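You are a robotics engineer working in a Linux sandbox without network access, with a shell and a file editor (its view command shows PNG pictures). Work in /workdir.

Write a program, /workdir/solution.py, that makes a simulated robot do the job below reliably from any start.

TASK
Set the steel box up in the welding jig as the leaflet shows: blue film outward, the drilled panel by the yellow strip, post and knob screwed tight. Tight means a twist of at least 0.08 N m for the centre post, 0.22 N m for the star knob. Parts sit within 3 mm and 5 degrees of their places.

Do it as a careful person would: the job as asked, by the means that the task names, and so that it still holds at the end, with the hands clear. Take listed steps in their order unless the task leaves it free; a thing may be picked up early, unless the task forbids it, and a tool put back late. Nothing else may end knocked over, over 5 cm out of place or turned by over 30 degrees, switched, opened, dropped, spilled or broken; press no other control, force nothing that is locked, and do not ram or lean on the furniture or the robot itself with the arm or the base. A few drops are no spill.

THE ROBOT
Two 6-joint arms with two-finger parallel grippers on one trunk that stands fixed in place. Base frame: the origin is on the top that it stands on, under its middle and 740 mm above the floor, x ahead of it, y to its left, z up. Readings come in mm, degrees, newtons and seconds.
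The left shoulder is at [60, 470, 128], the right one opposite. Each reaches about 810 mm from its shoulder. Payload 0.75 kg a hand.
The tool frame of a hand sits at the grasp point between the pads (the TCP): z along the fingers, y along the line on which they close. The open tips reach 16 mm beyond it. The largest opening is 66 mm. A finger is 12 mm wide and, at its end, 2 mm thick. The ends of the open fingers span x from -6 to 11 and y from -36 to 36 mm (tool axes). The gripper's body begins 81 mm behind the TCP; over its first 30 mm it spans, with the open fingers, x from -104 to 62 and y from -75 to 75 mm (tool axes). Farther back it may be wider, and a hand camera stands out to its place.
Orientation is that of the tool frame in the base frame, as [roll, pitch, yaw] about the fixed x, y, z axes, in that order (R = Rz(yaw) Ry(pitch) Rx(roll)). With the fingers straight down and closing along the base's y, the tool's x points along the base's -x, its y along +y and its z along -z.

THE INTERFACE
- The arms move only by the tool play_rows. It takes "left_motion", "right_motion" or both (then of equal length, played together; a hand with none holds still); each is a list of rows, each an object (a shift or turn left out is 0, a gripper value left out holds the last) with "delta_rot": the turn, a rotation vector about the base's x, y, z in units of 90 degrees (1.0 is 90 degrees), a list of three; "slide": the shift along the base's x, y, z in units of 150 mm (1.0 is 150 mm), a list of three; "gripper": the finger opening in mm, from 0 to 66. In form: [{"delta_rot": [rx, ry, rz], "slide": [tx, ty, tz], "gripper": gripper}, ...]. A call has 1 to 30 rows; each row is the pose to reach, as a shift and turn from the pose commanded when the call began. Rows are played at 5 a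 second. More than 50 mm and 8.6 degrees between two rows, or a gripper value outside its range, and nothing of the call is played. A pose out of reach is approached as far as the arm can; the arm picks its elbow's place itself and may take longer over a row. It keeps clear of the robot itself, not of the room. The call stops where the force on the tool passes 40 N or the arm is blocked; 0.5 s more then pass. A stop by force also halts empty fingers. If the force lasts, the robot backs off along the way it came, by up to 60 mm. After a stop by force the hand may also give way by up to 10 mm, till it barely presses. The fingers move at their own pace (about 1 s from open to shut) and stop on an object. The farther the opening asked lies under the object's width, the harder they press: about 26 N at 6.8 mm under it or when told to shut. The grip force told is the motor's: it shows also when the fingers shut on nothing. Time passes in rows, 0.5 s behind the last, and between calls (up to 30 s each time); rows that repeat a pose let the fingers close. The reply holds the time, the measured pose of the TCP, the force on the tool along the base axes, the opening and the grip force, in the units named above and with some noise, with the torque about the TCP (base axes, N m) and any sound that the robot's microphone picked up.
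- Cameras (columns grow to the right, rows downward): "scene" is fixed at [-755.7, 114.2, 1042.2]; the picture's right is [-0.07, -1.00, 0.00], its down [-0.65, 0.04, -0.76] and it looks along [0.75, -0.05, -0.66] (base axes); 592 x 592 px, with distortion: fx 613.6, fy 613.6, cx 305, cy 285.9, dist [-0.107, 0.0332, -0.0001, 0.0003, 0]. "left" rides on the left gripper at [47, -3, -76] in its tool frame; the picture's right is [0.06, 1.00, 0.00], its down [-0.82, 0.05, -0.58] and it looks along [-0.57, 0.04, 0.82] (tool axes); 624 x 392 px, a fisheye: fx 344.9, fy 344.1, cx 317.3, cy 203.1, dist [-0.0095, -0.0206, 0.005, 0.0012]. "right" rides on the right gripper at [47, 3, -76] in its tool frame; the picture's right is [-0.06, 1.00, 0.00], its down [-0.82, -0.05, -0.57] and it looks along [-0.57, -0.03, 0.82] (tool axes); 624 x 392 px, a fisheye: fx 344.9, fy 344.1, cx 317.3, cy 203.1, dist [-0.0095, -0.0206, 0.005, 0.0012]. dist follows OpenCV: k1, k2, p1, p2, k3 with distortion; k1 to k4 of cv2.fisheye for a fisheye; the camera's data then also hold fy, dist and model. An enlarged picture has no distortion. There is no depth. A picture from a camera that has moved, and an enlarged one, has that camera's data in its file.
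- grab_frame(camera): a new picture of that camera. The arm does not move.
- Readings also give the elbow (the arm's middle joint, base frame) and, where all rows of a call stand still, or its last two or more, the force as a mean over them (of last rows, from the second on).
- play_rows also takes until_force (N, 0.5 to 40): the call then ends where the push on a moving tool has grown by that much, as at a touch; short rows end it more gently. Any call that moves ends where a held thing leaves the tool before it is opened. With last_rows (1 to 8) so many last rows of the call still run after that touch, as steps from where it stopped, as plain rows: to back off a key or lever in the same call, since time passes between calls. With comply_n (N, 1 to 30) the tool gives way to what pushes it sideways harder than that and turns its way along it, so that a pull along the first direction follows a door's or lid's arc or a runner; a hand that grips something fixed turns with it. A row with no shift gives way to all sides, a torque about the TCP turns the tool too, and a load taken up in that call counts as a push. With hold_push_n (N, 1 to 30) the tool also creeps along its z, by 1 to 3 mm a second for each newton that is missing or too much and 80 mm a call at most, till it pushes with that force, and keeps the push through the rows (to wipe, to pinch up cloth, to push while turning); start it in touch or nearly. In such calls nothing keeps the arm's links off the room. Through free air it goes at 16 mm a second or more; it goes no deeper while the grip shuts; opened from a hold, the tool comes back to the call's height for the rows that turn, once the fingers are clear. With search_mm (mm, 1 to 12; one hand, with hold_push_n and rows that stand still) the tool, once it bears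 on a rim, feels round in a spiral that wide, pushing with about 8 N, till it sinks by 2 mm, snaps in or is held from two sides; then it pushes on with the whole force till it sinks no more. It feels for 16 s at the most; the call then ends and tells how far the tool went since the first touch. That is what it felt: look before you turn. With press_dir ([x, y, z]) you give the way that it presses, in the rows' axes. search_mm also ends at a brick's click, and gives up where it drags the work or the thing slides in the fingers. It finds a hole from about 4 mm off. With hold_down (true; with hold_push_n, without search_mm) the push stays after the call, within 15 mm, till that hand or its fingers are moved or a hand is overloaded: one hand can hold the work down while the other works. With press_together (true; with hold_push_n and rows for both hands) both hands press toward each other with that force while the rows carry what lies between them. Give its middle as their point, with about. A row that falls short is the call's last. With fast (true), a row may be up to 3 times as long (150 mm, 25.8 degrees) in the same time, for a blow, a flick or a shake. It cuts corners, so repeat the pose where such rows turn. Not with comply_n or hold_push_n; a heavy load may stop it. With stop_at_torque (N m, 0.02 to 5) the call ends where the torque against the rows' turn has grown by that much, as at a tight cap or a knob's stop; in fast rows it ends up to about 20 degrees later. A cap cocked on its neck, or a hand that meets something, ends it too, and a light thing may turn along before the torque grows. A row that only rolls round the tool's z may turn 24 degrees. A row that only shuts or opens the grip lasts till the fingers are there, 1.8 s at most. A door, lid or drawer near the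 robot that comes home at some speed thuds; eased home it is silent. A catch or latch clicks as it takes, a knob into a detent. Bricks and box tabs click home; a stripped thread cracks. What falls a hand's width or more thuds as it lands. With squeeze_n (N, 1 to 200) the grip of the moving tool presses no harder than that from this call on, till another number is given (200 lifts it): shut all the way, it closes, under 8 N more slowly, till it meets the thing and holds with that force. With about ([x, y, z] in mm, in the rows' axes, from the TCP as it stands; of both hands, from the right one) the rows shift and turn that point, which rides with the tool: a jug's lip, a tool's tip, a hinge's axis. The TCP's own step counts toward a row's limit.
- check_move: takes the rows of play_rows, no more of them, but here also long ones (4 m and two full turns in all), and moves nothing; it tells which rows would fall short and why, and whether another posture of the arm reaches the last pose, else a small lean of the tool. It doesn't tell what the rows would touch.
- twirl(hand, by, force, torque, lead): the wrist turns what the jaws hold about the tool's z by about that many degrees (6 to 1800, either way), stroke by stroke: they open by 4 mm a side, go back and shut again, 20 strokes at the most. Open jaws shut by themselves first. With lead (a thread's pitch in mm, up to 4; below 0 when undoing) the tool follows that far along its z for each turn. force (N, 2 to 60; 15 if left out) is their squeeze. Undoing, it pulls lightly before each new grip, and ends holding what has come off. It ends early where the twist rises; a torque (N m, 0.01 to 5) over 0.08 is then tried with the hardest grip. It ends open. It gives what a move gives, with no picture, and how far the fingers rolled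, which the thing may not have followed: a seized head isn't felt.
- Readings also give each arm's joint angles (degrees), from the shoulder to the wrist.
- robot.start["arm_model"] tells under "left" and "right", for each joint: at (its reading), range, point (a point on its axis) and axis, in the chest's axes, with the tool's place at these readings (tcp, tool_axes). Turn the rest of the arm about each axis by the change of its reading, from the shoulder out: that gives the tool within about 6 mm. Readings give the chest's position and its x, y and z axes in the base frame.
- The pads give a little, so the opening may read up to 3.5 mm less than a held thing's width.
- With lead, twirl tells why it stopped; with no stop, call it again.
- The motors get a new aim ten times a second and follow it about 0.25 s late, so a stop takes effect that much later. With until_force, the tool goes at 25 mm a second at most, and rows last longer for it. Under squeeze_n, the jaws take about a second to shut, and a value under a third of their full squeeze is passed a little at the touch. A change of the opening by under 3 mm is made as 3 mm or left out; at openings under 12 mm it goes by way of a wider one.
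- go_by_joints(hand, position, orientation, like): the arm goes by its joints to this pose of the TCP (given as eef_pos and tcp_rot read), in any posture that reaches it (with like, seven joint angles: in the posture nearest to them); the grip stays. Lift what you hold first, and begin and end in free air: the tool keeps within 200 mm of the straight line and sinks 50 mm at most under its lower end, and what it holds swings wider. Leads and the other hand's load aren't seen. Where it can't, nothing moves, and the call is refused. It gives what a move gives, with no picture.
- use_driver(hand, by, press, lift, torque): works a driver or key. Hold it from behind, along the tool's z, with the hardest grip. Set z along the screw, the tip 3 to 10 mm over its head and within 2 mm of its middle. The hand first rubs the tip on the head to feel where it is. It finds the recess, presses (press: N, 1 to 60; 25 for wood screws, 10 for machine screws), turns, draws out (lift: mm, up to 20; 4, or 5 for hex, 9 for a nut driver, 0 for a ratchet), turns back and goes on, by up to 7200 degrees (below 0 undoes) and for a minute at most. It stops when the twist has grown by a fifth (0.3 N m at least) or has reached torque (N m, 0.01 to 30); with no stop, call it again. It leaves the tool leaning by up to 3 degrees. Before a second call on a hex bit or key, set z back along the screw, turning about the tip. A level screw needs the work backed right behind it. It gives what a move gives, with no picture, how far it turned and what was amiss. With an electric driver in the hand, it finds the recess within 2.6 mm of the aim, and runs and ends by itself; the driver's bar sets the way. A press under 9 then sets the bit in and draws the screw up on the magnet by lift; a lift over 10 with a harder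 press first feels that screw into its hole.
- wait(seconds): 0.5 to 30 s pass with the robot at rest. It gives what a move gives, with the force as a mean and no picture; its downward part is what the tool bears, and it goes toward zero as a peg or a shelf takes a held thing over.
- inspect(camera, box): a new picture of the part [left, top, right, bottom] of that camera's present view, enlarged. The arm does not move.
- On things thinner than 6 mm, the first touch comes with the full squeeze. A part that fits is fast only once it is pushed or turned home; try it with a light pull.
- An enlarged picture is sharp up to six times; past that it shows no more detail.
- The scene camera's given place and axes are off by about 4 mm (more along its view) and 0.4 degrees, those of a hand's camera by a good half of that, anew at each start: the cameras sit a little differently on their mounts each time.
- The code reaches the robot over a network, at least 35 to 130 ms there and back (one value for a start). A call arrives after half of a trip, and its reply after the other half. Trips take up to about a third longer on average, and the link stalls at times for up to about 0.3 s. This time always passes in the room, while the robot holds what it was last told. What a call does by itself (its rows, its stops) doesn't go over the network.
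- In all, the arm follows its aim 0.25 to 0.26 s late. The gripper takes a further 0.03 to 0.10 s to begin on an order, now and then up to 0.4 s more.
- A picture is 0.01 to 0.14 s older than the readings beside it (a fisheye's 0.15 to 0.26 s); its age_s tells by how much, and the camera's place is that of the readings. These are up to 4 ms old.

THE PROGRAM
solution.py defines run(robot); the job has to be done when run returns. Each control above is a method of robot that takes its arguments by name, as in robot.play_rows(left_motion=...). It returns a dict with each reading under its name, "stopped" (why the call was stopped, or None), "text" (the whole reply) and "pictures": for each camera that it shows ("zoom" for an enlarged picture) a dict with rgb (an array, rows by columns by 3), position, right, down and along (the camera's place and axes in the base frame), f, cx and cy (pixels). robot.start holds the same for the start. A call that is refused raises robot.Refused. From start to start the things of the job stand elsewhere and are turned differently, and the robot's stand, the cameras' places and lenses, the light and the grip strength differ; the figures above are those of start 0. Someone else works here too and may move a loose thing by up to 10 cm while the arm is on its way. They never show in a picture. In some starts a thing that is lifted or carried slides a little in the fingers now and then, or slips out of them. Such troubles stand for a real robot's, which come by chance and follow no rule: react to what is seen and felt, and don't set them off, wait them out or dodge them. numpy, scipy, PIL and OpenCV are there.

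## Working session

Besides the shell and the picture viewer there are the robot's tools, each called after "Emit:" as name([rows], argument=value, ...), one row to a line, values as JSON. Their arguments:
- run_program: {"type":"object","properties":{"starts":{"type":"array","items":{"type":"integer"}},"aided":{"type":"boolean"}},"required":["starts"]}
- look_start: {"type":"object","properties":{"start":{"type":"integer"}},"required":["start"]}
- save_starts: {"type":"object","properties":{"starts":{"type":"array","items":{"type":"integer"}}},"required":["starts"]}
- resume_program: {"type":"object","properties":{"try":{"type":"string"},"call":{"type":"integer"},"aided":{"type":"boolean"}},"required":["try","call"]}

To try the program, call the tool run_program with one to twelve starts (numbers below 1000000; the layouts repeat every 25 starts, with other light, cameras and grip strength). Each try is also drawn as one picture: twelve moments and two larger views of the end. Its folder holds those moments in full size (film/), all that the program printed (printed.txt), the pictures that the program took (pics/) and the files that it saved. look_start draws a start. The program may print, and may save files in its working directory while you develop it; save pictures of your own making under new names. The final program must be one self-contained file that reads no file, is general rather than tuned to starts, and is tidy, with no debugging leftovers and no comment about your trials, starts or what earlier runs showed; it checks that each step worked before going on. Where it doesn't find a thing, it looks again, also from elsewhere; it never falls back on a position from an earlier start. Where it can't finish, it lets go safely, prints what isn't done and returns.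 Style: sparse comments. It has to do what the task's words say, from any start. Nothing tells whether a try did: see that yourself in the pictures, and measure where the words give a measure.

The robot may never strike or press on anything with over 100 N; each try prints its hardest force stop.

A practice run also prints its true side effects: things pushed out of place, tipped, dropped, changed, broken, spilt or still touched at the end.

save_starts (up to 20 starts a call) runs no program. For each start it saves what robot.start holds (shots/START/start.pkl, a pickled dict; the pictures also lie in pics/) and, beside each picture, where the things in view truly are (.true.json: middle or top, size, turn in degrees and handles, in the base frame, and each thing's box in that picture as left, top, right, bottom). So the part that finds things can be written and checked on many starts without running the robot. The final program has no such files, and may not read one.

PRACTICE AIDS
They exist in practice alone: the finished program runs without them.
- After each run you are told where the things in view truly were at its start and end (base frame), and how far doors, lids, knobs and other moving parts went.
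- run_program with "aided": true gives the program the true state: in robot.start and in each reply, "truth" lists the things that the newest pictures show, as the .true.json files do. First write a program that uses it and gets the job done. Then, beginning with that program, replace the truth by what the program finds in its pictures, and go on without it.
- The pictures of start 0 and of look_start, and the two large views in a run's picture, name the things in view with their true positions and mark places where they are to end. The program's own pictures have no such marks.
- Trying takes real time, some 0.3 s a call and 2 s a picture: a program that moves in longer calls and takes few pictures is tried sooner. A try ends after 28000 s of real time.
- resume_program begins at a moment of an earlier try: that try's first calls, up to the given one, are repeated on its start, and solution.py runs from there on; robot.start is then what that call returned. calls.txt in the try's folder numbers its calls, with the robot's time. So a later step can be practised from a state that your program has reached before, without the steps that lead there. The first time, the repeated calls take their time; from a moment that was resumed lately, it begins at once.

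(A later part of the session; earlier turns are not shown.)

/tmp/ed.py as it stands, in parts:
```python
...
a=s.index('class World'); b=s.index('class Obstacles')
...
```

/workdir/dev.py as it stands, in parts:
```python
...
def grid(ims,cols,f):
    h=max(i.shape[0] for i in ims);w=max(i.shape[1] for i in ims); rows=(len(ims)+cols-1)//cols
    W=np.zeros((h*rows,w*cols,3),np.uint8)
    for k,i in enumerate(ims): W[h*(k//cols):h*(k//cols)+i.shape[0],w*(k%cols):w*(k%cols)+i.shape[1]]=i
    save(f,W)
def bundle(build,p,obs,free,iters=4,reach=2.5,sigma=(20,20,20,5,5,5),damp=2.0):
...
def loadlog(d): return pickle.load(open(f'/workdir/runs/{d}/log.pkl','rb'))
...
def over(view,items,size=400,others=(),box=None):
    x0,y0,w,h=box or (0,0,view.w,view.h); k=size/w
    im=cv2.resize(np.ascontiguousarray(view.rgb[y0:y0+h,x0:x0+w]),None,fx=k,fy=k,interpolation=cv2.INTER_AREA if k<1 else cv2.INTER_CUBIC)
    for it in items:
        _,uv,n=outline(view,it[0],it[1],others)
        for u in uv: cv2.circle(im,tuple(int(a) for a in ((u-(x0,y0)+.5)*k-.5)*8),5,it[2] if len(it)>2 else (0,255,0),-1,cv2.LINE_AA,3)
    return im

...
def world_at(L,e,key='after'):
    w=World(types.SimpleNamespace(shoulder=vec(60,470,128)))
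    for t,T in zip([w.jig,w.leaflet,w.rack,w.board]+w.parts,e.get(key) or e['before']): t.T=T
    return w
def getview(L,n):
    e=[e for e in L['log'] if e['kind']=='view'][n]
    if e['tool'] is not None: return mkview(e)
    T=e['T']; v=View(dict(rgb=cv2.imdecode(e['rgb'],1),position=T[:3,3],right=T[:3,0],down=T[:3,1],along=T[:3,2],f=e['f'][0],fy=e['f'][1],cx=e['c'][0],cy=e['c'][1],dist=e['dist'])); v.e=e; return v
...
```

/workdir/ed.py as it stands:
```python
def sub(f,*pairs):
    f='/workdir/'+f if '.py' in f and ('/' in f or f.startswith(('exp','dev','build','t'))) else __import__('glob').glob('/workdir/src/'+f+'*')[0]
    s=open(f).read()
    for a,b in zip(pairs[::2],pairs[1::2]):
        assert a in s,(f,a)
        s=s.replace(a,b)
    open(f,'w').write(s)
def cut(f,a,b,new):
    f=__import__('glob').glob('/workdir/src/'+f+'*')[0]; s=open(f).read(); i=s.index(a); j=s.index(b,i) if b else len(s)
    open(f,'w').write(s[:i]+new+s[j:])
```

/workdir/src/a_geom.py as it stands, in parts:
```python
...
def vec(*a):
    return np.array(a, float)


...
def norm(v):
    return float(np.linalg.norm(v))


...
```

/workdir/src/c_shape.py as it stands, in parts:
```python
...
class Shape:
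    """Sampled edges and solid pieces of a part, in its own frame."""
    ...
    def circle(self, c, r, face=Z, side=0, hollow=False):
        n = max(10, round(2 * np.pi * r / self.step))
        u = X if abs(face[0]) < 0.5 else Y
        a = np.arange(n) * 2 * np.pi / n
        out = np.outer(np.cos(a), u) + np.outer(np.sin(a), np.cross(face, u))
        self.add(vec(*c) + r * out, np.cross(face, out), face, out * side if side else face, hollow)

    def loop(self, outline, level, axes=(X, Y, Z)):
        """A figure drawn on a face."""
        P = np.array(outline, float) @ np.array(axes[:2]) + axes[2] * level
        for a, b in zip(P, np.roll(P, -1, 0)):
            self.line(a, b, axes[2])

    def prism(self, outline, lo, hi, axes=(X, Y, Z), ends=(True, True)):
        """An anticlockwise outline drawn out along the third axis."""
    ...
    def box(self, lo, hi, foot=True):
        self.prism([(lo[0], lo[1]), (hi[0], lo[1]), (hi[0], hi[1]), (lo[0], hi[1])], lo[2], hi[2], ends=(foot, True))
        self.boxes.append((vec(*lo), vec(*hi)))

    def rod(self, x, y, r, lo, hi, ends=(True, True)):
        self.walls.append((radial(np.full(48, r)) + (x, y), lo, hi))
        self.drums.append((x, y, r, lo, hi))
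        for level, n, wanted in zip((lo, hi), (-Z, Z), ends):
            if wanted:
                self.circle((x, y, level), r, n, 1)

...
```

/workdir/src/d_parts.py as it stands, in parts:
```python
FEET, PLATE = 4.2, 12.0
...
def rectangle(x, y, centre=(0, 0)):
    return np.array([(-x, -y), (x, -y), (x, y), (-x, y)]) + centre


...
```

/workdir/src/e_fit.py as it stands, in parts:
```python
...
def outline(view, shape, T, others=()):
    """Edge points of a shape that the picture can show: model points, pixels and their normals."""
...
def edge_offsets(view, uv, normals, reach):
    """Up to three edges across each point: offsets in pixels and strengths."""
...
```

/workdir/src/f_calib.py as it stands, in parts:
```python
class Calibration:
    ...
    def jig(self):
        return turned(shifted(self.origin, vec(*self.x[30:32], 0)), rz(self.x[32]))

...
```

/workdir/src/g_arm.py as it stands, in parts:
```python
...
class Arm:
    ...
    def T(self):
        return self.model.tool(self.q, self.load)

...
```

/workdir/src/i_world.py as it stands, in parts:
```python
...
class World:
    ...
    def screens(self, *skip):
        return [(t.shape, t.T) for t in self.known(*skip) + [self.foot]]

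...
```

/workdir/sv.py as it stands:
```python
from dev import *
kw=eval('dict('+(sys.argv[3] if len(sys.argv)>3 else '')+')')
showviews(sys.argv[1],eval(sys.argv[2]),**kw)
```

Emit:
run_program(starts=[0,1,2], aided=true)

```text
start 0: the program ran to its end; ended at 502 s after 242 calls; force stops 0; side effects: wj block left is still touched; picture: runs/024_start0/film.png
truly, at the start (base frame, mm): slotted block middle [422.0, 146.0, 14.0], turned -1.0 degrees; drilled side panel middle [454.0, 492.0, 45.0], turned -62.0 degrees; slotted block middle [344.0, 56.0, 14.0], turned -148.0 degrees; short side panel middle [413.0, 470.0, 45.0], turned -62.0 degrees; slotted block middle [92.0, 115.0, 14.0], turned 55.0 degrees; long side panel middle [495.0, 513.0, 45.0], turned -62.0 degrees; slotted block middle [214.0, 63.0, 14.0], turned -154.0 degrees; short side panel middle [373.0, 449.0, 45.0], turned -62.0 degrees; purge ring middle [659.0, 492.0, 7.0], turned 42.0 degrees; top cover middle [153.0, -81.0, 15.0], turned -31.0 degrees; thrust washer middle [778.0, 344.0, 5.0], turned 162.0 degrees; centre post middle [584.0, 421.0, 70.0], turned -106.0 degrees; star knob middle [528.0, 199.0, 12.0], turned 160.0 degrees; panel rack middle [434.0, 481.0, 14.0], turned -152.0 degrees; peg board middle [563.0, 349.0, 12.0], turned -106.0 degrees; leaflet middle [601.0, 101.0, 133.0], turned -137.0 degrees
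truly, at the end (base frame, mm): slotted block middle [422.0, 146.0, 14.0], turned -1.0 degrees; drilled side panel middle [454.0, 492.0, 45.0], turned -62.0 degrees; slotted block middle [344.0, 56.0, 14.0], turned -148.0 degrees; short side panel middle [413.0, 470.0, 45.0], turned -62.0 degrees; slotted block middle [253.0, 189.0, 30.0], turned -45.0 degrees; long side panel middle [495.0, 513.0, 45.0], turned -62.0 degrees; slotted block middle [377.0, 311.0, 145.0], turned 135.0 degrees; short side panel middle [373.0, 449.0, 45.0], turned -62.0 degrees; purge ring middle [314.0, 250.0, 23.0], turned -62.0 degrees; top cover middle [153.0, -81.0, 15.0], turned -31.0 degrees; centre post middle [315.0, 251.0, 74.0], turned -133.0 degrees; star knob middle [528.0, 199.0, 12.0], turned 160.0 degrees; panel rack middle [434.0, 481.0, 14.0], turned -152.0 degrees; peg board middle [563.0, 349.0, 12.0], turned -106.0 degrees; leaflet middle [601.0, 101.0, 133.0], turned -137.0 degrees
56 v17 lost []
111 v22 MOUNTED centre post
337 v25 TIGHT centre post
392 v31 MOUNTED purge ring
431 v36 MOUNTED slotted block
460 v40 TROUBLE the slotted block does not show in the fingers
474 v43 TROUBLE the slotted block does not show in the fingers
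478 v43 TROUBLE the slotted block cannot be set down as it is held
481 v43 TROUBLE the slotted block cannot be set down as it is held
484 v43 TROUBLE the slotted block cannot be set down as it is held
487 v43 TROUBLE the slotted block cannot be set down as it is held
489 v43 TROUBLE the slotted block cannot be set down as it is held
491 v43 TROUBLE the slotted block cannot be set down as it is held
493 v43 TROUBLE the slotted block cannot be set down as it is held
496 v43 TROUBLE the slotted block cannot be set down as it is held
498 v43 TROUBLE the slotted block cannot be set down as it is held
500 v43 TROUBLE the slotted block cannot be set down as it is held
Not finished: the slotted block cannot be set down as it is held

start 1: the program ran to its end; ended at 161 s after 116 calls; force stops 0; side effects: none; picture: runs/024_start1/film.png
truly, at the start (base frame, mm): slotted block middle [187.0, 156.0, 14.0], turned 118.0 degrees; drilled side panel middle [518.0, 503.0, 45.0], turned -38.0 degrees; slotted block middle [357.0, 157.0, 14.0], turned 110.0 degrees; short side panel middle [490.0, 466.0, 45.0], turned -38.0 degrees; slotted block middle [457.0, 232.0, 14.0], turned 146.0 degrees; long side panel middle [547.0, 539.0, 45.0], turned -38.0 degrees; slotted block middle [86.0, 54.0, 14.0], turned -88.0 degrees; short side panel middle [462.0, 430.0, 45.0], turned -38.0 degrees; purge ring middle [668.0, 338.0, 7.0], turned 56.0 degrees; top cover middle [254.0, -26.0, 15.0], turned 135.0 degrees; thrust washer middle [707.0, 671.0, 5.0], turned 132.0 degrees; centre post middle [696.0, 479.0, 70.0], turned -139.0 degrees; star knob middle [538.0, 365.0, 15.0], turned 174.0 degrees; panel rack middle [504.0, 484.0, 14.0], turned -128.0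 degrees; peg board middle [639.0, 430.0, 12.0], turned -139.0 degrees
truly, at the end (base frame, mm): slotted block middle [187.0, 156.0, 14.0], turned 118.0 degrees; drilled side panel middle [518.0, 503.0, 45.0], turned -38.0 degrees; slotted block middle [357.0, 157.0, 14.0], turned 110.0 degrees; short side panel middle [490.0, 466.0, 45.0], turned -38.0 degrees; slotted block middle [457.0, 232.0, 14.0], turned 146.0 degrees; long side panel middle [547.0, 539.0, 45.0], turned -38.0 degrees; slotted block middle [86.0, 54.0, 14.0], turned -88.0 degrees; short side panel middle [462.0, 430.0, 45.0], turned -38.0 degrees; purge ring middle [668.0, 338.0, 7.0], turned 56.0 degrees; top cover middle [254.0, -26.0, 15.0], turned 135.0 degrees; thrust washer middle [707.0, 671.0, 5.0], turned 132.0 degrees; centre post middle [299.0, 580.0, 8.0], turned -48.0 degrees; star knob middle [538.0, 365.0, 15.0], turned 174.0 degrees; panel rack middle [504.0, 484.0, 14.0], turned -128.0 degrees; peg board middle [641.0, 430.0, 12.0], turned -139.0 degrees
56 v17 lost []
106 v21 TROUBLE the centre post does not go home
129 v24 TROUBLE the centre post does not go home
161 v28 TROUBLE the centre post cannot be taken where it lies
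161 v28 TROUBLE the centre post cannot be taken where it lies
161 v28 TROUBLE the centre post cannot be taken where it lies
161 v28 TROUBLE the centre post cannot be taken where it lies
161 v28 TROUBLE the centre post cannot be taken where it lies
161 v28 TROUBLE the centre post cannot be taken where it lies
161 v28 TROUBLE the centre post cannot be taken where it lies
161 v28 TROUBLE the centre post cannot be taken where it lies
161 v28 TROUBLE the centre post cannot be taken where it lies
Not finished: the centre post cannot be taken where it lies

start 2: the program ran to its end; ended at 694 s after 433 calls; force stops 0; side effects: wj side back is still touched; picture: runs/024_start2/film.png
truly, at the start (base frame, mm): slotted block middle [143.0, 144.0, 14.0], turned 154.0 degrees; drilled side panel middle [471.0, 532.0, 45.0], turned -51.0 degrees; slotted block middle [143.0, 330.0, 14.0], turned -62.0 degrees; short side panel middle [435.0, 503.0, 45.0], turned -51.0 degrees; slotted block middle [350.0, 53.0, 14.0], turned 105.0 degrees; long side panel middle [507.0, 561.0, 45.0], turned -51.0 degrees; slotted block middle [256.0, 4.0, 14.0], turned -145.0 degrees; short side panel middle [399.0, 474.0, 45.0], turned -51.0 degrees; purge ring middle [597.0, 296.0, 19.0], turned 17.0 degrees; top cover middle [151.0, -164.0, 15.0], turned 131.0 degrees; thrust washer middle [706.0, 468.0, 5.0], turned 83.0 degrees; centre post middle [636.0, 364.0, 70.0], turned -133.0 degrees; star knob middle [517.0, 197.0, 12.0], turned 18.0 degrees; panel rack middle [453.0, 517.0, 14.0], turned -141.0 degrees; peg board middle [585.0, 309.0, 12.0], turned -133.0 degrees
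truly, at the end (base frame, mm): slotted block middle [377.0, 313.0, 30.0], turned 136.0 degrees; drilled side panel middle [469.0, 531.0, 45.0], turned -51.0 degrees; slotted block middle [253.0, 189.0, 30.0], turned -45.0 degrees; short side panel middle [433.0, 501.0, 45.0], turned -51.0 degrees; slotted block middle [359.0, 207.0, 30.0], turned 45.0 degrees; long side panel middle [285.0, 288.0, 137.0], turned -133.0 degrees; slotted block middle [271.0, 296.0, 30.0], turned -134.0 degrees; short side panel middle [397.0, 472.0, 45.0], turned -51.0 degrees; purge ring middle [315.0, 252.0, 23.0], turned 59.0 degrees; top cover middle [151.0, -164.0, 15.0], turned 131.0 degrees; thrust washer middle [706.0, 468.0, 5.0], turned 83.0 degrees; centre post middle [315.0, 251.0, 74.0], turned 95.0 degrees; star knob middle [517.0, 197.0, 12.0], turned 18.0 degrees; panel rack middle [452.0, 516.0, 14.0], turned -141.0 degrees; peg board middle [585.0, 309.0, 12.0], turned -133.0 degrees; leaflet middle [511.0, -26.0, 133.0], turned -137.0 degrees
57 v17 lost []
120 v23 MOUNTED centre post
282 v26 TIGHT centre post
320 v28 TROUBLE the purge ring does not come free
327 v28 TROUBLE the arm was stopped on its way
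329 v28 TROUBLE the arm was stopped on its way
330 v28 TROUBLE the arm was stopped on its way
332 v28 TROUBLE the arm was stopped on its way
333 v28 TROUBLE the arm was stopped on its way
335 v28 TROUBLE the arm was stopped on its way
336 v28 TROUBLE the arm was stopped on its way
338 v28 TROUBLE the arm was stopped on its way
339 v28 TROUBLE the arm was stopped on its way
407 v36 MOUNTED purge ring
454 v42 MOUNTED slotted block
501 v47 MOUNTED slotted block
508 v48 TROUBLE the arm was stopped
551 v53 MOUNTED slotted block
595 v58 MOUNTED slotted block
620 v65 TROUBLE the drilled panel is not where it was seen
646 v69 TROUBLE the drilled panel does not show in the fingers
667 v74 TROUBLE the drilled panel does not go home
671 v75 TROUBLE there is no way to the place of the drilled panel
674 v76 TROUBLE the drilled panel cannot be set down as it is held
676 v77 TROUBLE the drilled panel cannot be set down as it is held
679 v78 TROUBLE there is no way to the place of the drilled panel
682 v79 TROUBLE the drilled panel cannot be set down as it is held
685 v80 TROUBLE the drilled panel cannot be set down as it is held
687 v81 TROUBLE the drilled panel cannot be set down as it is held
689 v82 TROUBLE the drilled panel cannot be set down as it is held
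691 v83 TROUBLE the drilled panel cannot be set down as it is held
Not finished: the drilled panel cannot be set down as it is held
```

```bash
cd /workdir; grep -v "learn\|found" runs/024_start0/say.txt | cut -c1-170 | head -120
```

```text
2 v0 go 1
9 v2 go 1
12 v3 go 1
16 v4 go 1
22 v5 go 1
25 v6 go 1
29 v7 go 1
32 v8 go 1
36 v9 go 1
40 v10 go 1
42 v11 go 1
44 v12 go 1
46 v13 go 1
49 v14 go 1
51 v15 go 1
54 v16 go 1
56 v17 lost []
56 v17 plan centre post(580,425,70.0 t0 y0) cost 0.8 width 16 opening 32 lean 0 [-5.3 47.7 53.9 -0.6 77.3 132.1]
56 v17 go 1
80 v18 review centre post(580,425,70.0 t0 y0) 0.95 206 [0.2 -0.9 2.0 -0.2 -0.1 0.0]
80 v18 review panel rack(430,483,14.0 t0 y28) 0.79 97 [-0.5 1.5 -0.0 0.2 0.6 0.5]
80 v18 review peg board(560,351,5.8 t0 y74) 0.99 132 [-0.0 0.1 0.8 0.0 0.4 -0.1]
80 v18 review drilled panel(451,494,45.0 t0 y118) 0.88 60 [2.7 1.6 -0.9 -0.6 -0.3 0.1]
80 v18 review long panel(492,515,45.0 t0 y118) 0.88 156 [1.2 0.6 0.2 -0.2 -0.6 -0.0]
87 v18 at grip [1.3 -0.8 0.3 -0.3 -1.0 0.1]
89 v18 gripped 14.80 [0.7 -0.7 0.1 -0.3 -0.9 -0.2]
90 v18 lifted [-0.5 -0.1 -0.8 0.0 0.3 -0.3] 14.80
90 v18 go 1
94 v19 anchor jig 0.97 421 [-0.3 0.4 0.8 0.2 -0.0 0.0]
94 v19 in hand centre post 0.68 115 [0.1 -0.4 -0.0 -1.0 -0.4 0.0]
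99 v20 anchor jig 0.98 378 [-0.4 -0.1 0.2 0.0 -0.0 0.0]
99 v20 in hand centre post 0.74 126 [-0.1 0.0 0.1 0.0 0.1 -0.0]
104 v20 at gate 7 0 0 [-0.4 -0.2 -0.1 -0.3 -0.3 -0.0]
105 v20 stroke 1.00 [-0.8 0.2 -1.4 -0.7 -0.8 -0.3] [-1.5 1.9 0.9]
106 v20 stroke -1.50 [0.4 -0.6 -1.3 -1.1 -1.2 -0.4] [-3.8 3.6 4.1]
106 v21 anchor jig 0.96 335 [0.0 0.0 -0.2 -0.0 -0.0 -0.0]
106 v21 in hand centre post 0.77 131 [-0.4 -0.3 0.1 -0.9 0.7 -0.0]
106 v21 landed -0.20 [0.1 0.1 -0.1 0.2 0.4 0.4]
111 v22 anchor jig 0.96 515 [0.4 0.1 -0.0 -0.1 -0.0 -0.0]
111 v22 check centre post 0.72 155 [0.3 0.4 1.7 -0.1 0.6 -0.0]
111 v22 MOUNTED centre post
111 v22 go 1
120 v22 before twirl [([315.0, 251.0, 78.0], -135.0, 0)]
170 v22 twirl False 720.00 6 25.00 [0.8 -0.5 1.6 -0.4 -0.6]
173 v23 anchor jig 0.98 355 [-0.7 -0.8 0.0 -0.0 0.3 -0.0]
173 v23 check centre post 0.71 152 [0.2 -0.3 2.8 0.2 -0.3 -0.0]
173 v23 after twirl [([315.0, 251.0, 76.0], -134.0, 0)]
173 v23 go 1
181 v23 before twirl [([315.0, 251.0, 76.0], -134.0, 0)]
235 v23 REPLY the twist at the wrist rose to the torque asked for fingers rolled: 397.0 | strokes: 5 | stopped: the twist at the wrist rose to the torque asked for
235 v23 twirl True 397.00 5 66.00 [-1.1 -0.6 1.8 -0.4 -0.7]
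239 v24 anchor jig 0.96 541 [0.2 0.1 0.0 0.0 0.0 0.0]
239 v24 check centre post 0.83 167 [-0.1 0.1 -0.7 -0.3 -0.1 -0.0]
239 v24 after twirl [([315.0, 251.0, 74.0], -135.0, 0)]
239 v24 go 1
247 v24 before twirl [([315.0, 251.0, 74.0], -135.0, 0)]
333 v24 REPLY the twist at the wrist rose to the torque asked for fingers rolled: 362.0 | strokes: 7 | stopped: the twist at the wrist rose to the torque asked for
333 v24 twirl True 362.00 7 66.00 [-4.4 3.9 6.8 0.1 -1.3]
337 v25 anchor jig 0.99 352 [0.1 -0.1 0.4 -0.0 -0.1 -0.1]
337 v25 check centre post 0.79 170 [0.1 -0.4 1.6 0.1 -0.3 0.0]
337 v25 after twirl [([315.0, 251.0, 74.0], -133.0, 0)]
337 v25 TIGHT centre post
337 v25 plan purge ring(657,495,5.7 t0 y0) cost 5.3 width 42 opening 58 lean 37 [10.1 50.0 69.4 -41.3 36.2 70.3]
337 v25 go 1
349 v26 review purge ring(657,495,5.7 t0 y0) 0.95 224 [-2.8 1.5 2.1 -0.1 0.1 -0.0]
349 v26 review peg board(560,351,6.5 t0 y74) 0.86 108 [-5.4 -2.4 -5.7 0.3 0.4 -0.3]
358 v26 at grip [0.4 0.5 0.7 -0.1 0.2 -0.2]
360 v26 gripped 40.50 [-0.2 -0.6 0.3 -0.2 0.3 -0.3]
361 v26 lifted [-0.4 -0.3 0.2 0.1 -0.0 -0.1] 40.50
361 v26 go 1
366 v27 anchor jig 0.96 360 [0.3 -0.6 -0.7 -0.1 -0.1 -0.0]
366 v27 in hand purge ring 0.77 140 [0.3 -0.1 -1.6 0.2 -0.4 -0.1]
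369 v28 anchor jig 0.93 368 [-0.4 0.5 -0.8 -0.1 -0.1 0.1]
369 v28 in hand purge ring 0.79 145 [0.0 -0.0 0.2 -0.0 0.1 0.0]
373 v28 at gate 117 0 0 [0.2 0.4 -1.2 0.2 -0.5 0.0]
374 v28 stroke 111.00 [0.0 -0.2 -0.4 -0.6 -1.8 0.1] [-1.3 1.2 -0.7]
379 v29 anchor jig 0.97 426 [-0.7 0.6 0.4 -0.0 0.1 0.2]
379 v29 in hand purge ring 0.84 136 [-0.1 -0.0 0.1 -0.0 -0.1 0.0]
382 v29 at gate 72 0 0 [-0.2 0.1 0.4 0.0 -0.6 0.1]
383 v29 stroke 66.00 [0.4 -0.1 -1.0 -0.5 -1.9 0.1] [-2.3 0.9 -0.5]
387 v29 stroke 3.80 [-0.1 -0.6 -0.7 -0.4 -0.9 -0.3] [-1.5 1.2 0.1]
388 v29 stroke -1.50 [-0.2 0.1 -2.8 -0.4 -1.0 -0.3] [-2.0 1.2 4.2]
388 v30 anchor jig 0.83 214 [-0.4 0.5 0.3 0.1 0.0 -0.3]
388 v30 in hand purge ring 0.87 124 [0.1 0.2 -0.2 0.1 0.7 -0.1]
388 v30 landed 1.30 [-0.2 -0.0 1.0 -0.9 0.8 0.6]
392 v31 anchor jig 0.93 372 [0.1 -0.4 0.6 0.1 -0.1 -0.0]
392 v31 check purge ring 0.99 134 [1.4 -0.7 -0.3 -0.5 -0.4 -0.0]
392 v31 MOUNTED purge ring
392 v31 plan slotted block(89,116,13.9 t0 y-125) cost 3.9 width 18 opening 34 lean 30 [-72.8 14.0 124.6 -49.1 30.2 -85.1]
392 v31 go 3
402 v32 review slotted block(89,116,13.9 t0 y-125) 0.78 159 [-1.6 0.1 0.5 0.3 0.1 0.2]
402 v32 review slotted block(211,64,15.2 t0 y26) 0.84 212 [1.3 -0.3 -1.1 -0.0 -0.3 0.3]
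409 v32 at grip [0.0 -0.9 0.8 -0.4 0.2 0.0]
411 v32 gripped 17.20 [-0.6 0.4 0.6 -0.1 0.3 -0.2]
412 v32 lifted [-0.2 -0.2 0.8 -0.2 0.1 -0.0] 17.20
412 v32 go 2
417 v33 anchor jig 0.98 429 [0.9 0.5 -0.1 0.2 0.1 0.0]
417 v33 in hand slotted block 0.61 97 [0.6 0.4 -0.6 0.7 -0.1 0.1]
422 v34 anchor jig 0.98 339 [-0.2 -0.1 0.3 0.1 0.1 -0.0]
422 v34 in hand slotted block 0.60 96 [-0.0 0.1 0.0 -0.0 -0.1 0.2]
422 v34 at gate 15.60 0 0 [-0.1 -0.2 -0.4 -0.1 -0.6 0.2]
424 v34 stroke 9.60 [-0.1 0.7 -2.1 -0.4 -0.8 -0.0] [-1.5 2.0 0.9]
425 v34 stroke 5.10 [-0.3 -0.2 -1.4 -0.9 -1.1 -0.0] [-0.9 1.4 -0.2]
426 v34 stroke -1.50 [-0.3 0.1 -2.7 -1.2 -1.2 0.0] [-1.5 1.8 2.5]
426 v35 anchor jig 0.98 206 [0.3 0.1 -0.0 0.0 0.0 0.0]
426 v35 in hand slotted block 0.58 85 [0.0 -0.1 -0.1 0.1 -0.3 0.0]
426 v35 landed 1.20 [-0.4 -0.4 1.3 0.1 -1.4 -0.1]
431 v36 anchor jig 0.98 372 [0.0 -0.2 -0.1 -0.1 -0.1 0.0]
431 v36 check slotted block 0.80 138 [-0.4 0.2 -0.5 1.0 -0.6 -0.1]
431 v36 MOUNTED slotted block
431 v36 plan slotted block(212,64,14.1 t0 y26) cost 3.1 width 18 opening 34 lean 29 [-55.7 39.6 83.3 -33.1 64.1 -63.7]
431 v36 go 1
436 v37 review slotted block(212,64,14.1 t0 y26) 0.82 162 [-0.3 0.8 0.7 0.6 0.2 -0.2]
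436 v37 review slotted block(341,56,12.8 t0 y32) 0.90 142 [2.3 0.9 1.3 -0.1 -0.2 0.2]
444 v37 at grip [0.2 0.6 -0.1 0.1 -0.2 -0.1]
445 v37 gripped 17.20 [-0.1 0.8 -0.1 0.2 -0.0 -0.2]
447 v37 lifted [0.6 0.3 0.1 0.3 -0.0 -0.2] 17.20
447 v37 go 3
453 v38 anchor jig 0.96 351 [-0.0 -0.2 -0.4 -0.1 0.1 -0.0]
453 v38 in hand slotted block 0.55 87 [0.3 0.6 -0.5 1.3 -1.1 -0.5]
```

```bash
cd /workdir && grep -v "learn\|found" runs/024_start0/say.txt | cut -c1-170 | sed -n 121,140p; python3 sv.py 024_start0 "[32,33,35,36,39,40]" "plain=False,size=430,cols=3,box=(160,0,300,280)"
```

```text
456 v39 anchor jig 0.98 286 [0.1 0.5 -0.1 0.0 0.1 0.3]
456 v39 in hand slotted block 0.56 87 [-0.0 0.1 -0.1 0.3 0.0 0.1]
456 v39 at gate 15.60 0 0 [-0.0 0.2 -0.9 0.3 -0.5 0.1]
458 v39 stroke 9.60 [-0.6 0.4 -2.0 -0.0 -0.9 0.1] [-1.7 2.1 0.0]
459 v39 stroke 5.00 [0.0 -0.2 -1.2 -0.5 -1.3 -0.0] [-2.1 1.3 -0.1]
460 v39 stroke -1.50 [0.1 0.0 -2.6 -0.6 -1.5 -0.1] [-2.7 2.8 3.4]
460 v40 anchor jig 0.99 155 [0.2 -0.2 0.1 -0.1 -0.1 -0.3]
460 v40 in hand slotted block 0.52 74 [-0.1 -0.0 -0.1 0.1 0.0 0.1]
460 v40 TROUBLE the slotted block does not show in the fingers
464 v40 go 1
466 v41 anchor jig 0.97 345 [0.2 -0.1 0.3 0.1 -0.0 -0.0]
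466 v41 in hand slotted block 0.58 89 [-0.1 0.1 -0.0 0.1 -0.1 0.1]
469 v42 anchor jig 0.97 271 [-0.2 -0.2 -0.4 -0.1 -0.1 0.0]
469 v42 in hand slotted block 0.57 88 [-0.0 -0.1 -0.0 0.1 0.1 -0.0]
471 v42 at gate 15.60 0 0 [-0.2 -0.1 -1.3 -0.2 -0.1 -0.1]
472 v42 stroke 9.60 [-0.0 -0.1 -1.0 -0.7 -0.8 -0.1] [-2.1 2.0 0.1]
473 v42 stroke 4.60 [-0.5 0.3 -1.1 -0.7 -0.9 0.0] [-1.8 1.3 -0.4]
474 v42 stroke -1.50 [-0.1 -0.3 -2.9 -1.0 -1.3 0.1] [-3.0 1.7 5.1]
474 v43 anchor jig 0.99 155 [-0.2 0.3 -0.0 -0.1 0.1 0.0]
474 v43 in hand slotted block 0.54 75 [-0.1 0.0 -0.0 -0.0 -0.1 -0.1]
```

View /tmp/a.png

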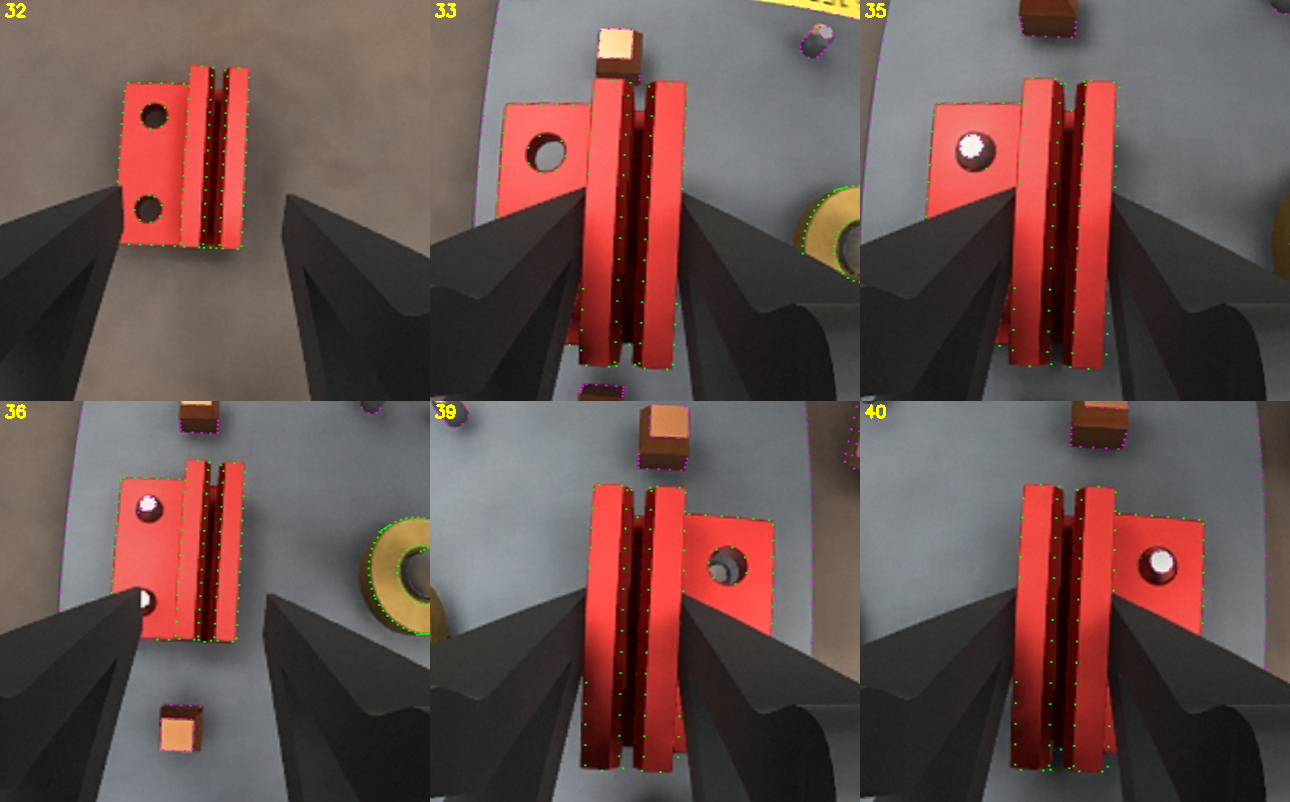

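```bash
cd /workdir && cat >> dev.py <<'E'
def goodbad(v,shape,T,size,box,others=()):
    im=over(v,[],size,box=box); k=size/box[2]
    P,uv,n=outline(v,shape,T,others); off,st=edge_offsets(v,uv,n,2)
    near=max(1.1,0.3*v.f[0]/norm(T[:3,3]-v.T[:3,3]))
    ok=((np.abs(off)<near)&(st>v.grain*1.5)).any(1)
    for u,g in zip(uv,ok): cv2.circle(im,tuple(int(a) for a in ((u-box[:2]+.5)*k-.5)*8),12,(0,255,0) if g else (0,200,255),-1,cv2.LINE_AA,3)
    return im
def heldview(d,n):
    L=loadlog(d); v=getview(L,n); w=world_at(L,v.e); return v,w,w.parts[v.e['held']]
E
python3 - <<'E'
from dev import *
ims=[]
for n in (33,40):
    v,w,p=heldview('024_start0',n); ims.append(goodbad(v,p.shape,p.T,640,(200,40,170,240) if n==33 else (250,40,170,240)))
grid(ims,2,'/tmp/a.png')
E
```

```text
(no output)
```

View /tmp/a.png

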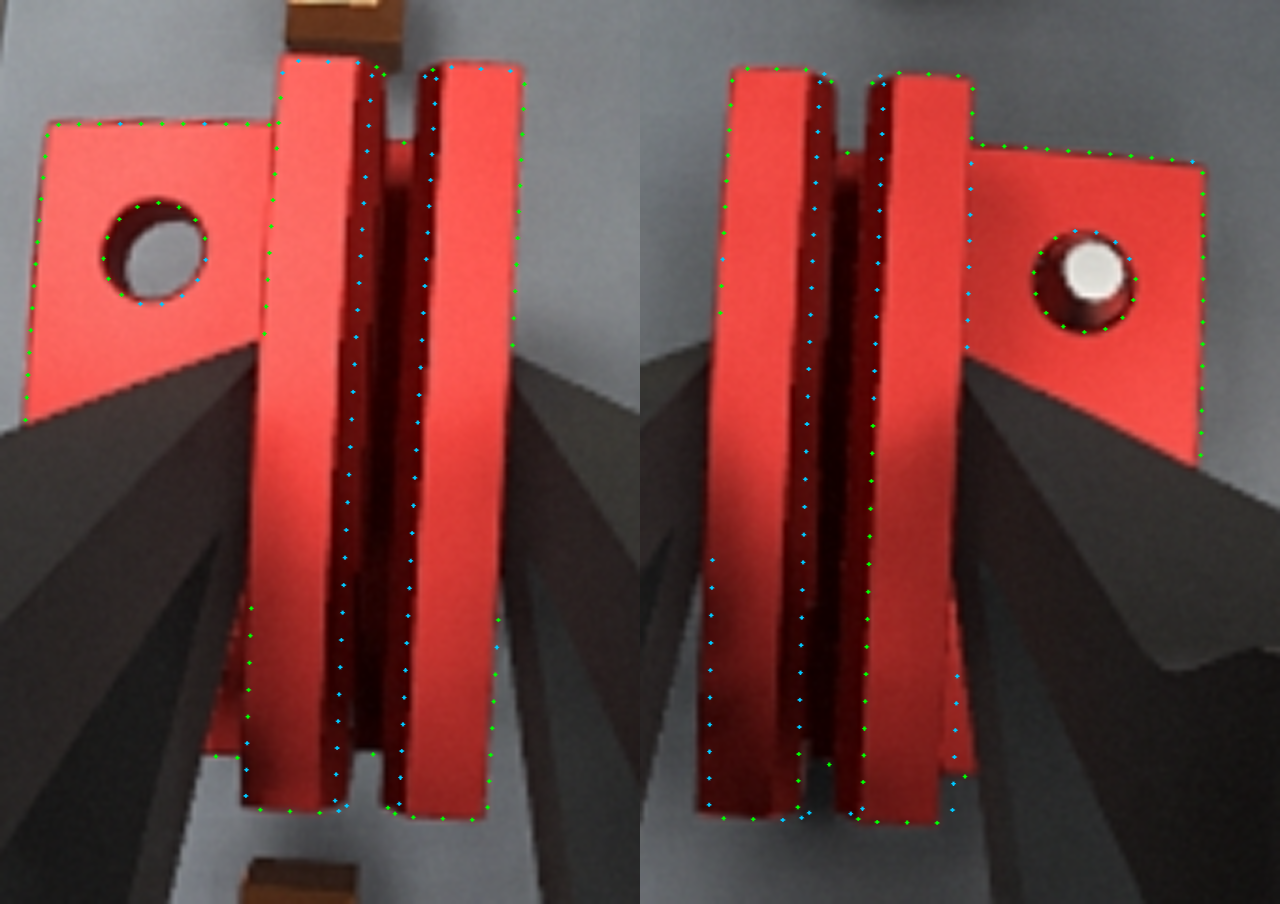

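```bash
cd /workdir && cat > t26.py <<'E'
from dev import *
def obs_of(runs,name,cond=lambda e:True):
    out=[]
    for d in runs:
        L=loadlog(d); es=[e for e in L['log'] if e['kind']=='view']
        for n,e in enumerate(es):
            if e['tag']==name and e['tool'] is not None and 'after' in e and cond(e):
                w=world_at(L,e); v=None
                for p in w.parts:
                    if p.name==name and p.T is not None and norm(p.centre-e['T'][:3,3])<190:
                        v=v or getview(L,n); out.append([v,p.T,w.screens(p)])
    return out
def blk(p):
    s=Shape(2.0); c=p['c']
    s.prism([(p['y0'],0),(p['y1'],0),(p['y1'],p['fl']),(p['yw'],p['fl']),(p['yw'],p['h']),(c+p['m'],p['h']),(c+p['s'],p['ch']),(c+p['s'],p['fo']),(c-p['s'],p['fo']),(c-p['s'],p['ch']),(c-p['m'],p['h']),(p['y0'],p['h'])],-p['l'],p['l'],(Y,Z,X))
    s.boxes += [(vec(-27.9, y0, 0), vec(27.9, y1, z)) for y0, y1, z in ((-20.4, 20.4, 5.5), (-10.2, 20.4, 9.9), (-20.4, -14.7, 27.9), (-8.4, -2.6, 27.9), (-15, -12.9, 24), (-10.2, -8, 24))]
    for x in (-16,16):
        s.circle((x,p['hy'],p['fl']),p['r']); s.circle((x,p['hy'],0),p['r'],-Z)
    return s
if __name__=='__main__':
    obs=obs_of(['024_start0','024_start2'],'slotted block'); print(len(obs))
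    p=dict(y0=-20.5,y1=20.5,fl=10,yw=-2.55,h=28,c=-11.55,m=3.1,s=1.3,ch=24.5,fo=5.5,l=28,hy=9.65,r=4.62)
    p=bundle(blk,p,obs,['y1','fl','yw','c','m','s','ch','fo','l','hy','r'],5)
    ims=[goodbad(o[0],blk(p),o[1],420,(180,30,260,250),o[2]) for o in obs[1:13:2]]; grid(ims,3,'/tmp/a.png')
E
python3 t26.py
```

```text
59
0 0.725 {'y1': 20.51, 'fl': 9.76, 'yw': -2.63, 'c': -11.52, 'm': 3.12, 's': 1.29, 'ch': 24.31, 'fo': 4.64, 'l': 27.9, 'hy': 9.61, 'r': 4.48}
1 0.74 {'y1': 20.41, 'fl': 9.67, 'yw': -2.66, 'c': -11.51, 'm': 3.12, 's': 1.33, 'ch': 24.34, 'fo': 4.6, 'l': 27.9, 'hy': 9.53, 'r': 4.47}
2 0.743 {'y1': 20.4, 'fl': 9.63, 'yw': -2.67, 'c': -11.51, 'm': 3.13, 's': 1.35, 'ch': 24.36, 'fo': 4.61, 'l': 27.9, 'hy': 9.52, 'r': 4.47}
3 0.746 {'y1': 20.75, 'fl': 9.51, 'yw': -2.52, 'c': -11.43, 'm': 3.15, 's': 1.37, 'ch': 24.36, 'fo': 4.48, 'l': 28.15, 'hy': 9.52, 'r': 4.47}
4 0.746 {'y1': 20.84, 'fl': 9.48, 'yw': -2.49, 'c': -11.41, 'm': 3.16, 's': 1.37, 'ch': 24.37, 'fo': 4.43, 'l': 28.2, 'hy': 9.52, 'r': 4.47}Traceback (most recent call last):
  File "/workdir/t26.py", line 24, in <module>
    ims=[goodbad(o[0],blk(p),o[1],420,(180,30,260,250),o[2]) for o in obs[1:13:2]]; grid(ims,3,'/tmp/a.png')
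         ~~~~~~~^^^^^^^^^^^^^^^^^^^^^^^^^^^^^^^^^^^^^^^^^^^^
  File "/workdir/dev.py", line 109, in goodbad
    P,uv,n=outline(v,shape,T,others); off,st=edge_offsets(v,uv,n,2)
                                             ~~~~~~~~~~~~^^^^^^^^^^
  File "/workdir/src/e_fit.py", line 38, in edge_offsets
    profile = sum(sample(view.lab, grid + k * along[:, None]) for k in (-1.2, 0, 1.2)) / 3
              ~~~^^^^^^^^^^^^^^^^^^^^^^^^^^^^^^^^^^^^^^^^^^^^^^^^^^^^^^^^^^^^^^^^^^^^^
  File "/workdir/src/e_fit.py", line 38, in <genexpr>
    profile = sum(sample(view.lab, grid + k * along[:, None]) for k in (-1.2, 0, 1.2)) / 3
                  ~~~~~~^^^^^^^^^^^^^^^^^^^^^^^^^^^^^^^^^^^^^
  File "/workdir/src/e_fit.py", line 7, in sample
    out = cv2.remap(image, grid, None, cv2.INTER_LINEAR, borderMode=cv2.BORDER_REPLICATE)
cv2.error: OpenCV(4.12.0) /io/opencv/modules/imgproc/src/imgwarp.cpp:1703: error: (-215:Assertion failed) !_map1.empty() in function 'remap'
```

View /tmp/a.png

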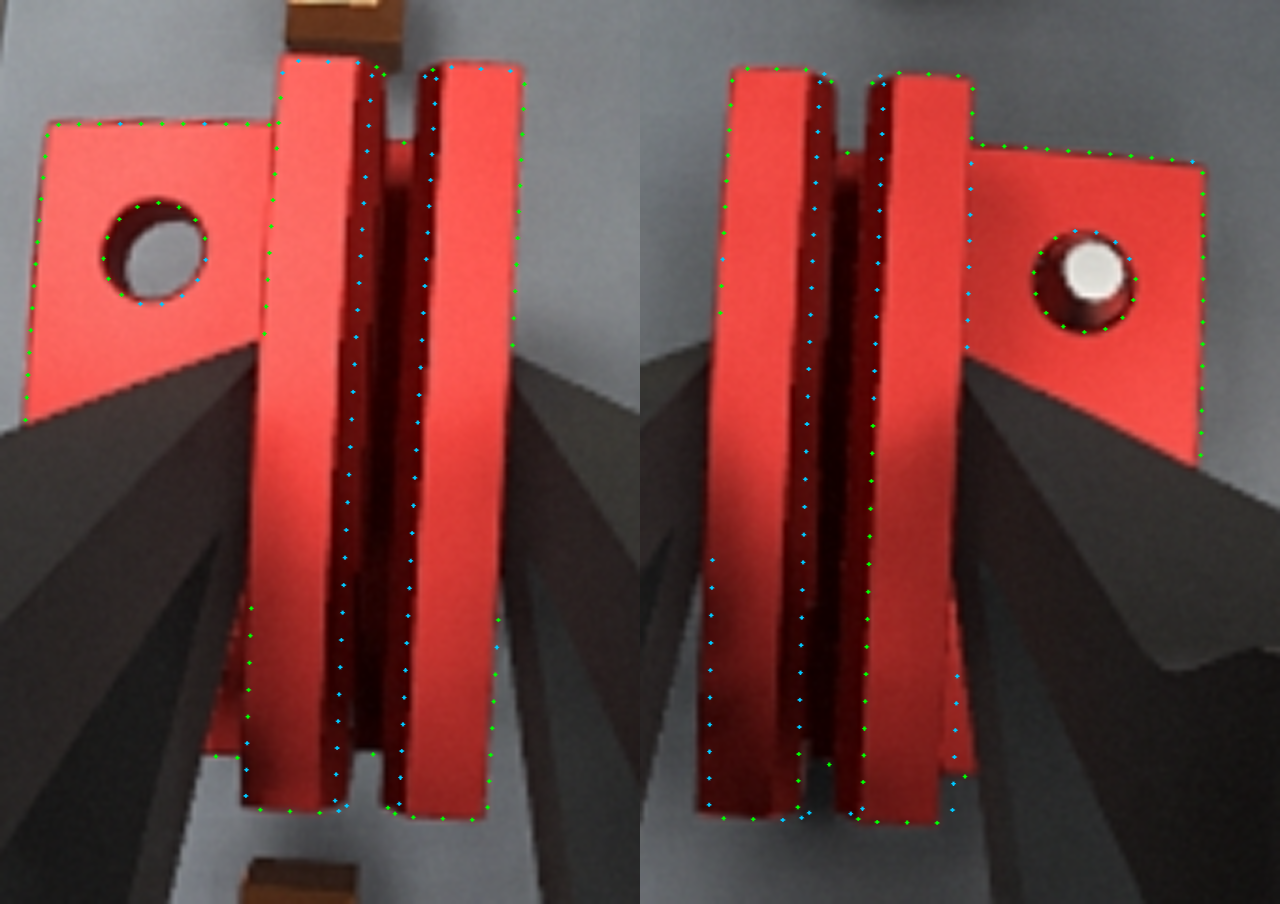

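```bash
cd /workdir && python3 - <<'E'
from ed import *
sub('t26.py',"v=v or getview(L,n); out.append([v,p.T,w.screens(p)])","v=v or getview(L,n)\n                        if len(outline(v,p.shape,p.T,w.screens(p))[0])>80: out.append([v,p.T,w.screens(p)])",
"p=dict(y0=-20.5,y1=20.5,fl=10,yw=-2.55,h=28,c=-11.55,m=3.1,s=1.3,ch=24.5,fo=5.5,l=28,hy=9.65,r=4.62)","p=dict(y0=-20.5,y1=20.5,fl=10,yw=-2.5,h=28,c=-11.5,m=3.1,s=1.3,ch=24.5,fo=5,l=28,hy=9.5,r=4.5)",
"['y1','fl','yw','c','m','s','ch','fo','l','hy','r'],5","['fl','m','s','ch','fo','hy','r','h'],4")
E
python3 t26.py
cat > t27.py <<'E'
from dev import *
def jg(p):
    s = Shape(3.0)
    s.box((-p['x'], -p['y'], 0), (p['x'], p['y'], PLATE), foot=False)
    s.loop(rectangle(p['sx'], p['sy'], (0, p['sc'])), PLATE + 0.2)
    s.step = 1.8
    for a, b in ((1, 1), (1, -1), (-1, 1), (-1, -1)):
        s.rod(a * p['bx'], b * p['by'], p['br'], PLATE, PLATE + p['bh'])
        for x, y in ((a * 16, b * 72), (a * 97, b * 16)):
            s.rod(x, y, p['pr'], PLATE, PLATE + 12.5, (True, False))
            s.circle((x, y, PLATE + p['ph']), p['pt'])
        foot = rectangle(p['cw'], p['cw'], (a * p['cx'], b * p['cy']))
        s.prism(foot, PLATE, PLATE + 12, ends=(True, False))
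        s.boxes.append((vec(*foot[0], PLATE), vec(*foot[2], PLATE + 14)))
        s.loop(rectangle(p['tw'], p['tw'], (a * p['tx'], b * p['ty'])), PLATE + p['th'])
    return s
obs=[]
for d in ('024_start0','024_start2','024_start1'):
    L=loadlog(d); es=[e for e in L['log'] if e['kind']=='view']
    for n,e in enumerate(es):
        if e['tool'] is not None and 'after' in e and n>18 and n%2:
            w=world_at(L,e); v=getview(L,n); o=w.screens(w.jig)
            if len(outline(v,w.jig.shape,w.jig.T,o)[0])>250 and e['T'][2,3]<260: obs.append([v,w.jig.T,o])
print(len(obs)); k=1/1.004
p=dict(x=129.35*k,y=104.1*k,sx=110.75*k,sy=7.3,sc=-96.5*k,bx=119,by=94,br=4.9,bh=3.5,pr=4,ph=15.6,pt=2.53,cw=6.8,cx=82.8*k,cy=57.75*k,tw=5.17,tx=83.8*k,ty=58.7*k,th=17.9)
bundle(jg,p,obs,list(p),3)
E
python3 t27.py
```

```text
46
0 0.917 {'fl': 9.62, 'm': 3.14, 's': 1.34, 'ch': 24.29, 'fo': 4.58, 'hy': 9.59, 'r': 4.48, 'h': 27.79}
1 0.928 {'fl': 9.49, 'm': 3.14, 's': 1.35, 'ch': 24.19, 'fo': 4.4, 'hy': 9.59, 'r': 4.48, 'h': 27.69}
2 0.929 {'fl': 9.44, 'm': 3.14, 's': 1.35, 'ch': 24.12, 'fo': 4.34, 'hy': 9.59, 'r': 4.48, 'h': 27.63}
3 0.931 {'fl': 9.42, 'm': 3.14, 's': 1.35, 'ch': 24.09, 'fo': 4.31, 'hy': 9.59, 'r': 4.48, 'h': 27.6}
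27
0 0.845 {'x': 128.82, 'y': 103.66, 'sx': 110.33, 'sy': 7.26, 'sc': -96.13, 'bx': 119.05, 'by': 94.04, 'br': 4.88, 'bh': 3.67, 'pr': 3.97, 'ph': 15.8, 'pt': 2.54, 'cw': 6.8, 'cx': 82.49, 'cy': 57.44, 'tw': 5.1, 'tx': 83.52, 'ty': 58.47, 'th': 17.93}
1 0.867 {'x': 128.84, 'y': 103.66, 'sx': 110.34, 'sy': 7.26, 'sc': -96.14, 'bx': 119.04, 'by': 94.05, 'br': 4.87, 'bh': 3.71, 'pr': 3.97, 'ph': 15.84, 'pt': 2.54, 'cw': 6.79, 'cx': 82.48, 'cy': 57.43, 'tw': 5.1, 'tx': 83.52, 'ty': 58.46, 'th': 17.95}
2 0.868 {'x': 128.84, 'y': 103.67, 'sx': 110.35, 'sy': 7.26, 'sc': -96.14, 'bx': 119.04, 'by': 94.05, 'br': 4.86, 'bh': 3.72, 'pr': 3.97, 'ph': 15.85, 'pt': 2.54, 'cw': 6.79, 'cx': 82.48, 'cy': 57.43, 'tw': 5.1, 'tx': 83.53, 'ty': 58.46, 'th': 17.95}
```

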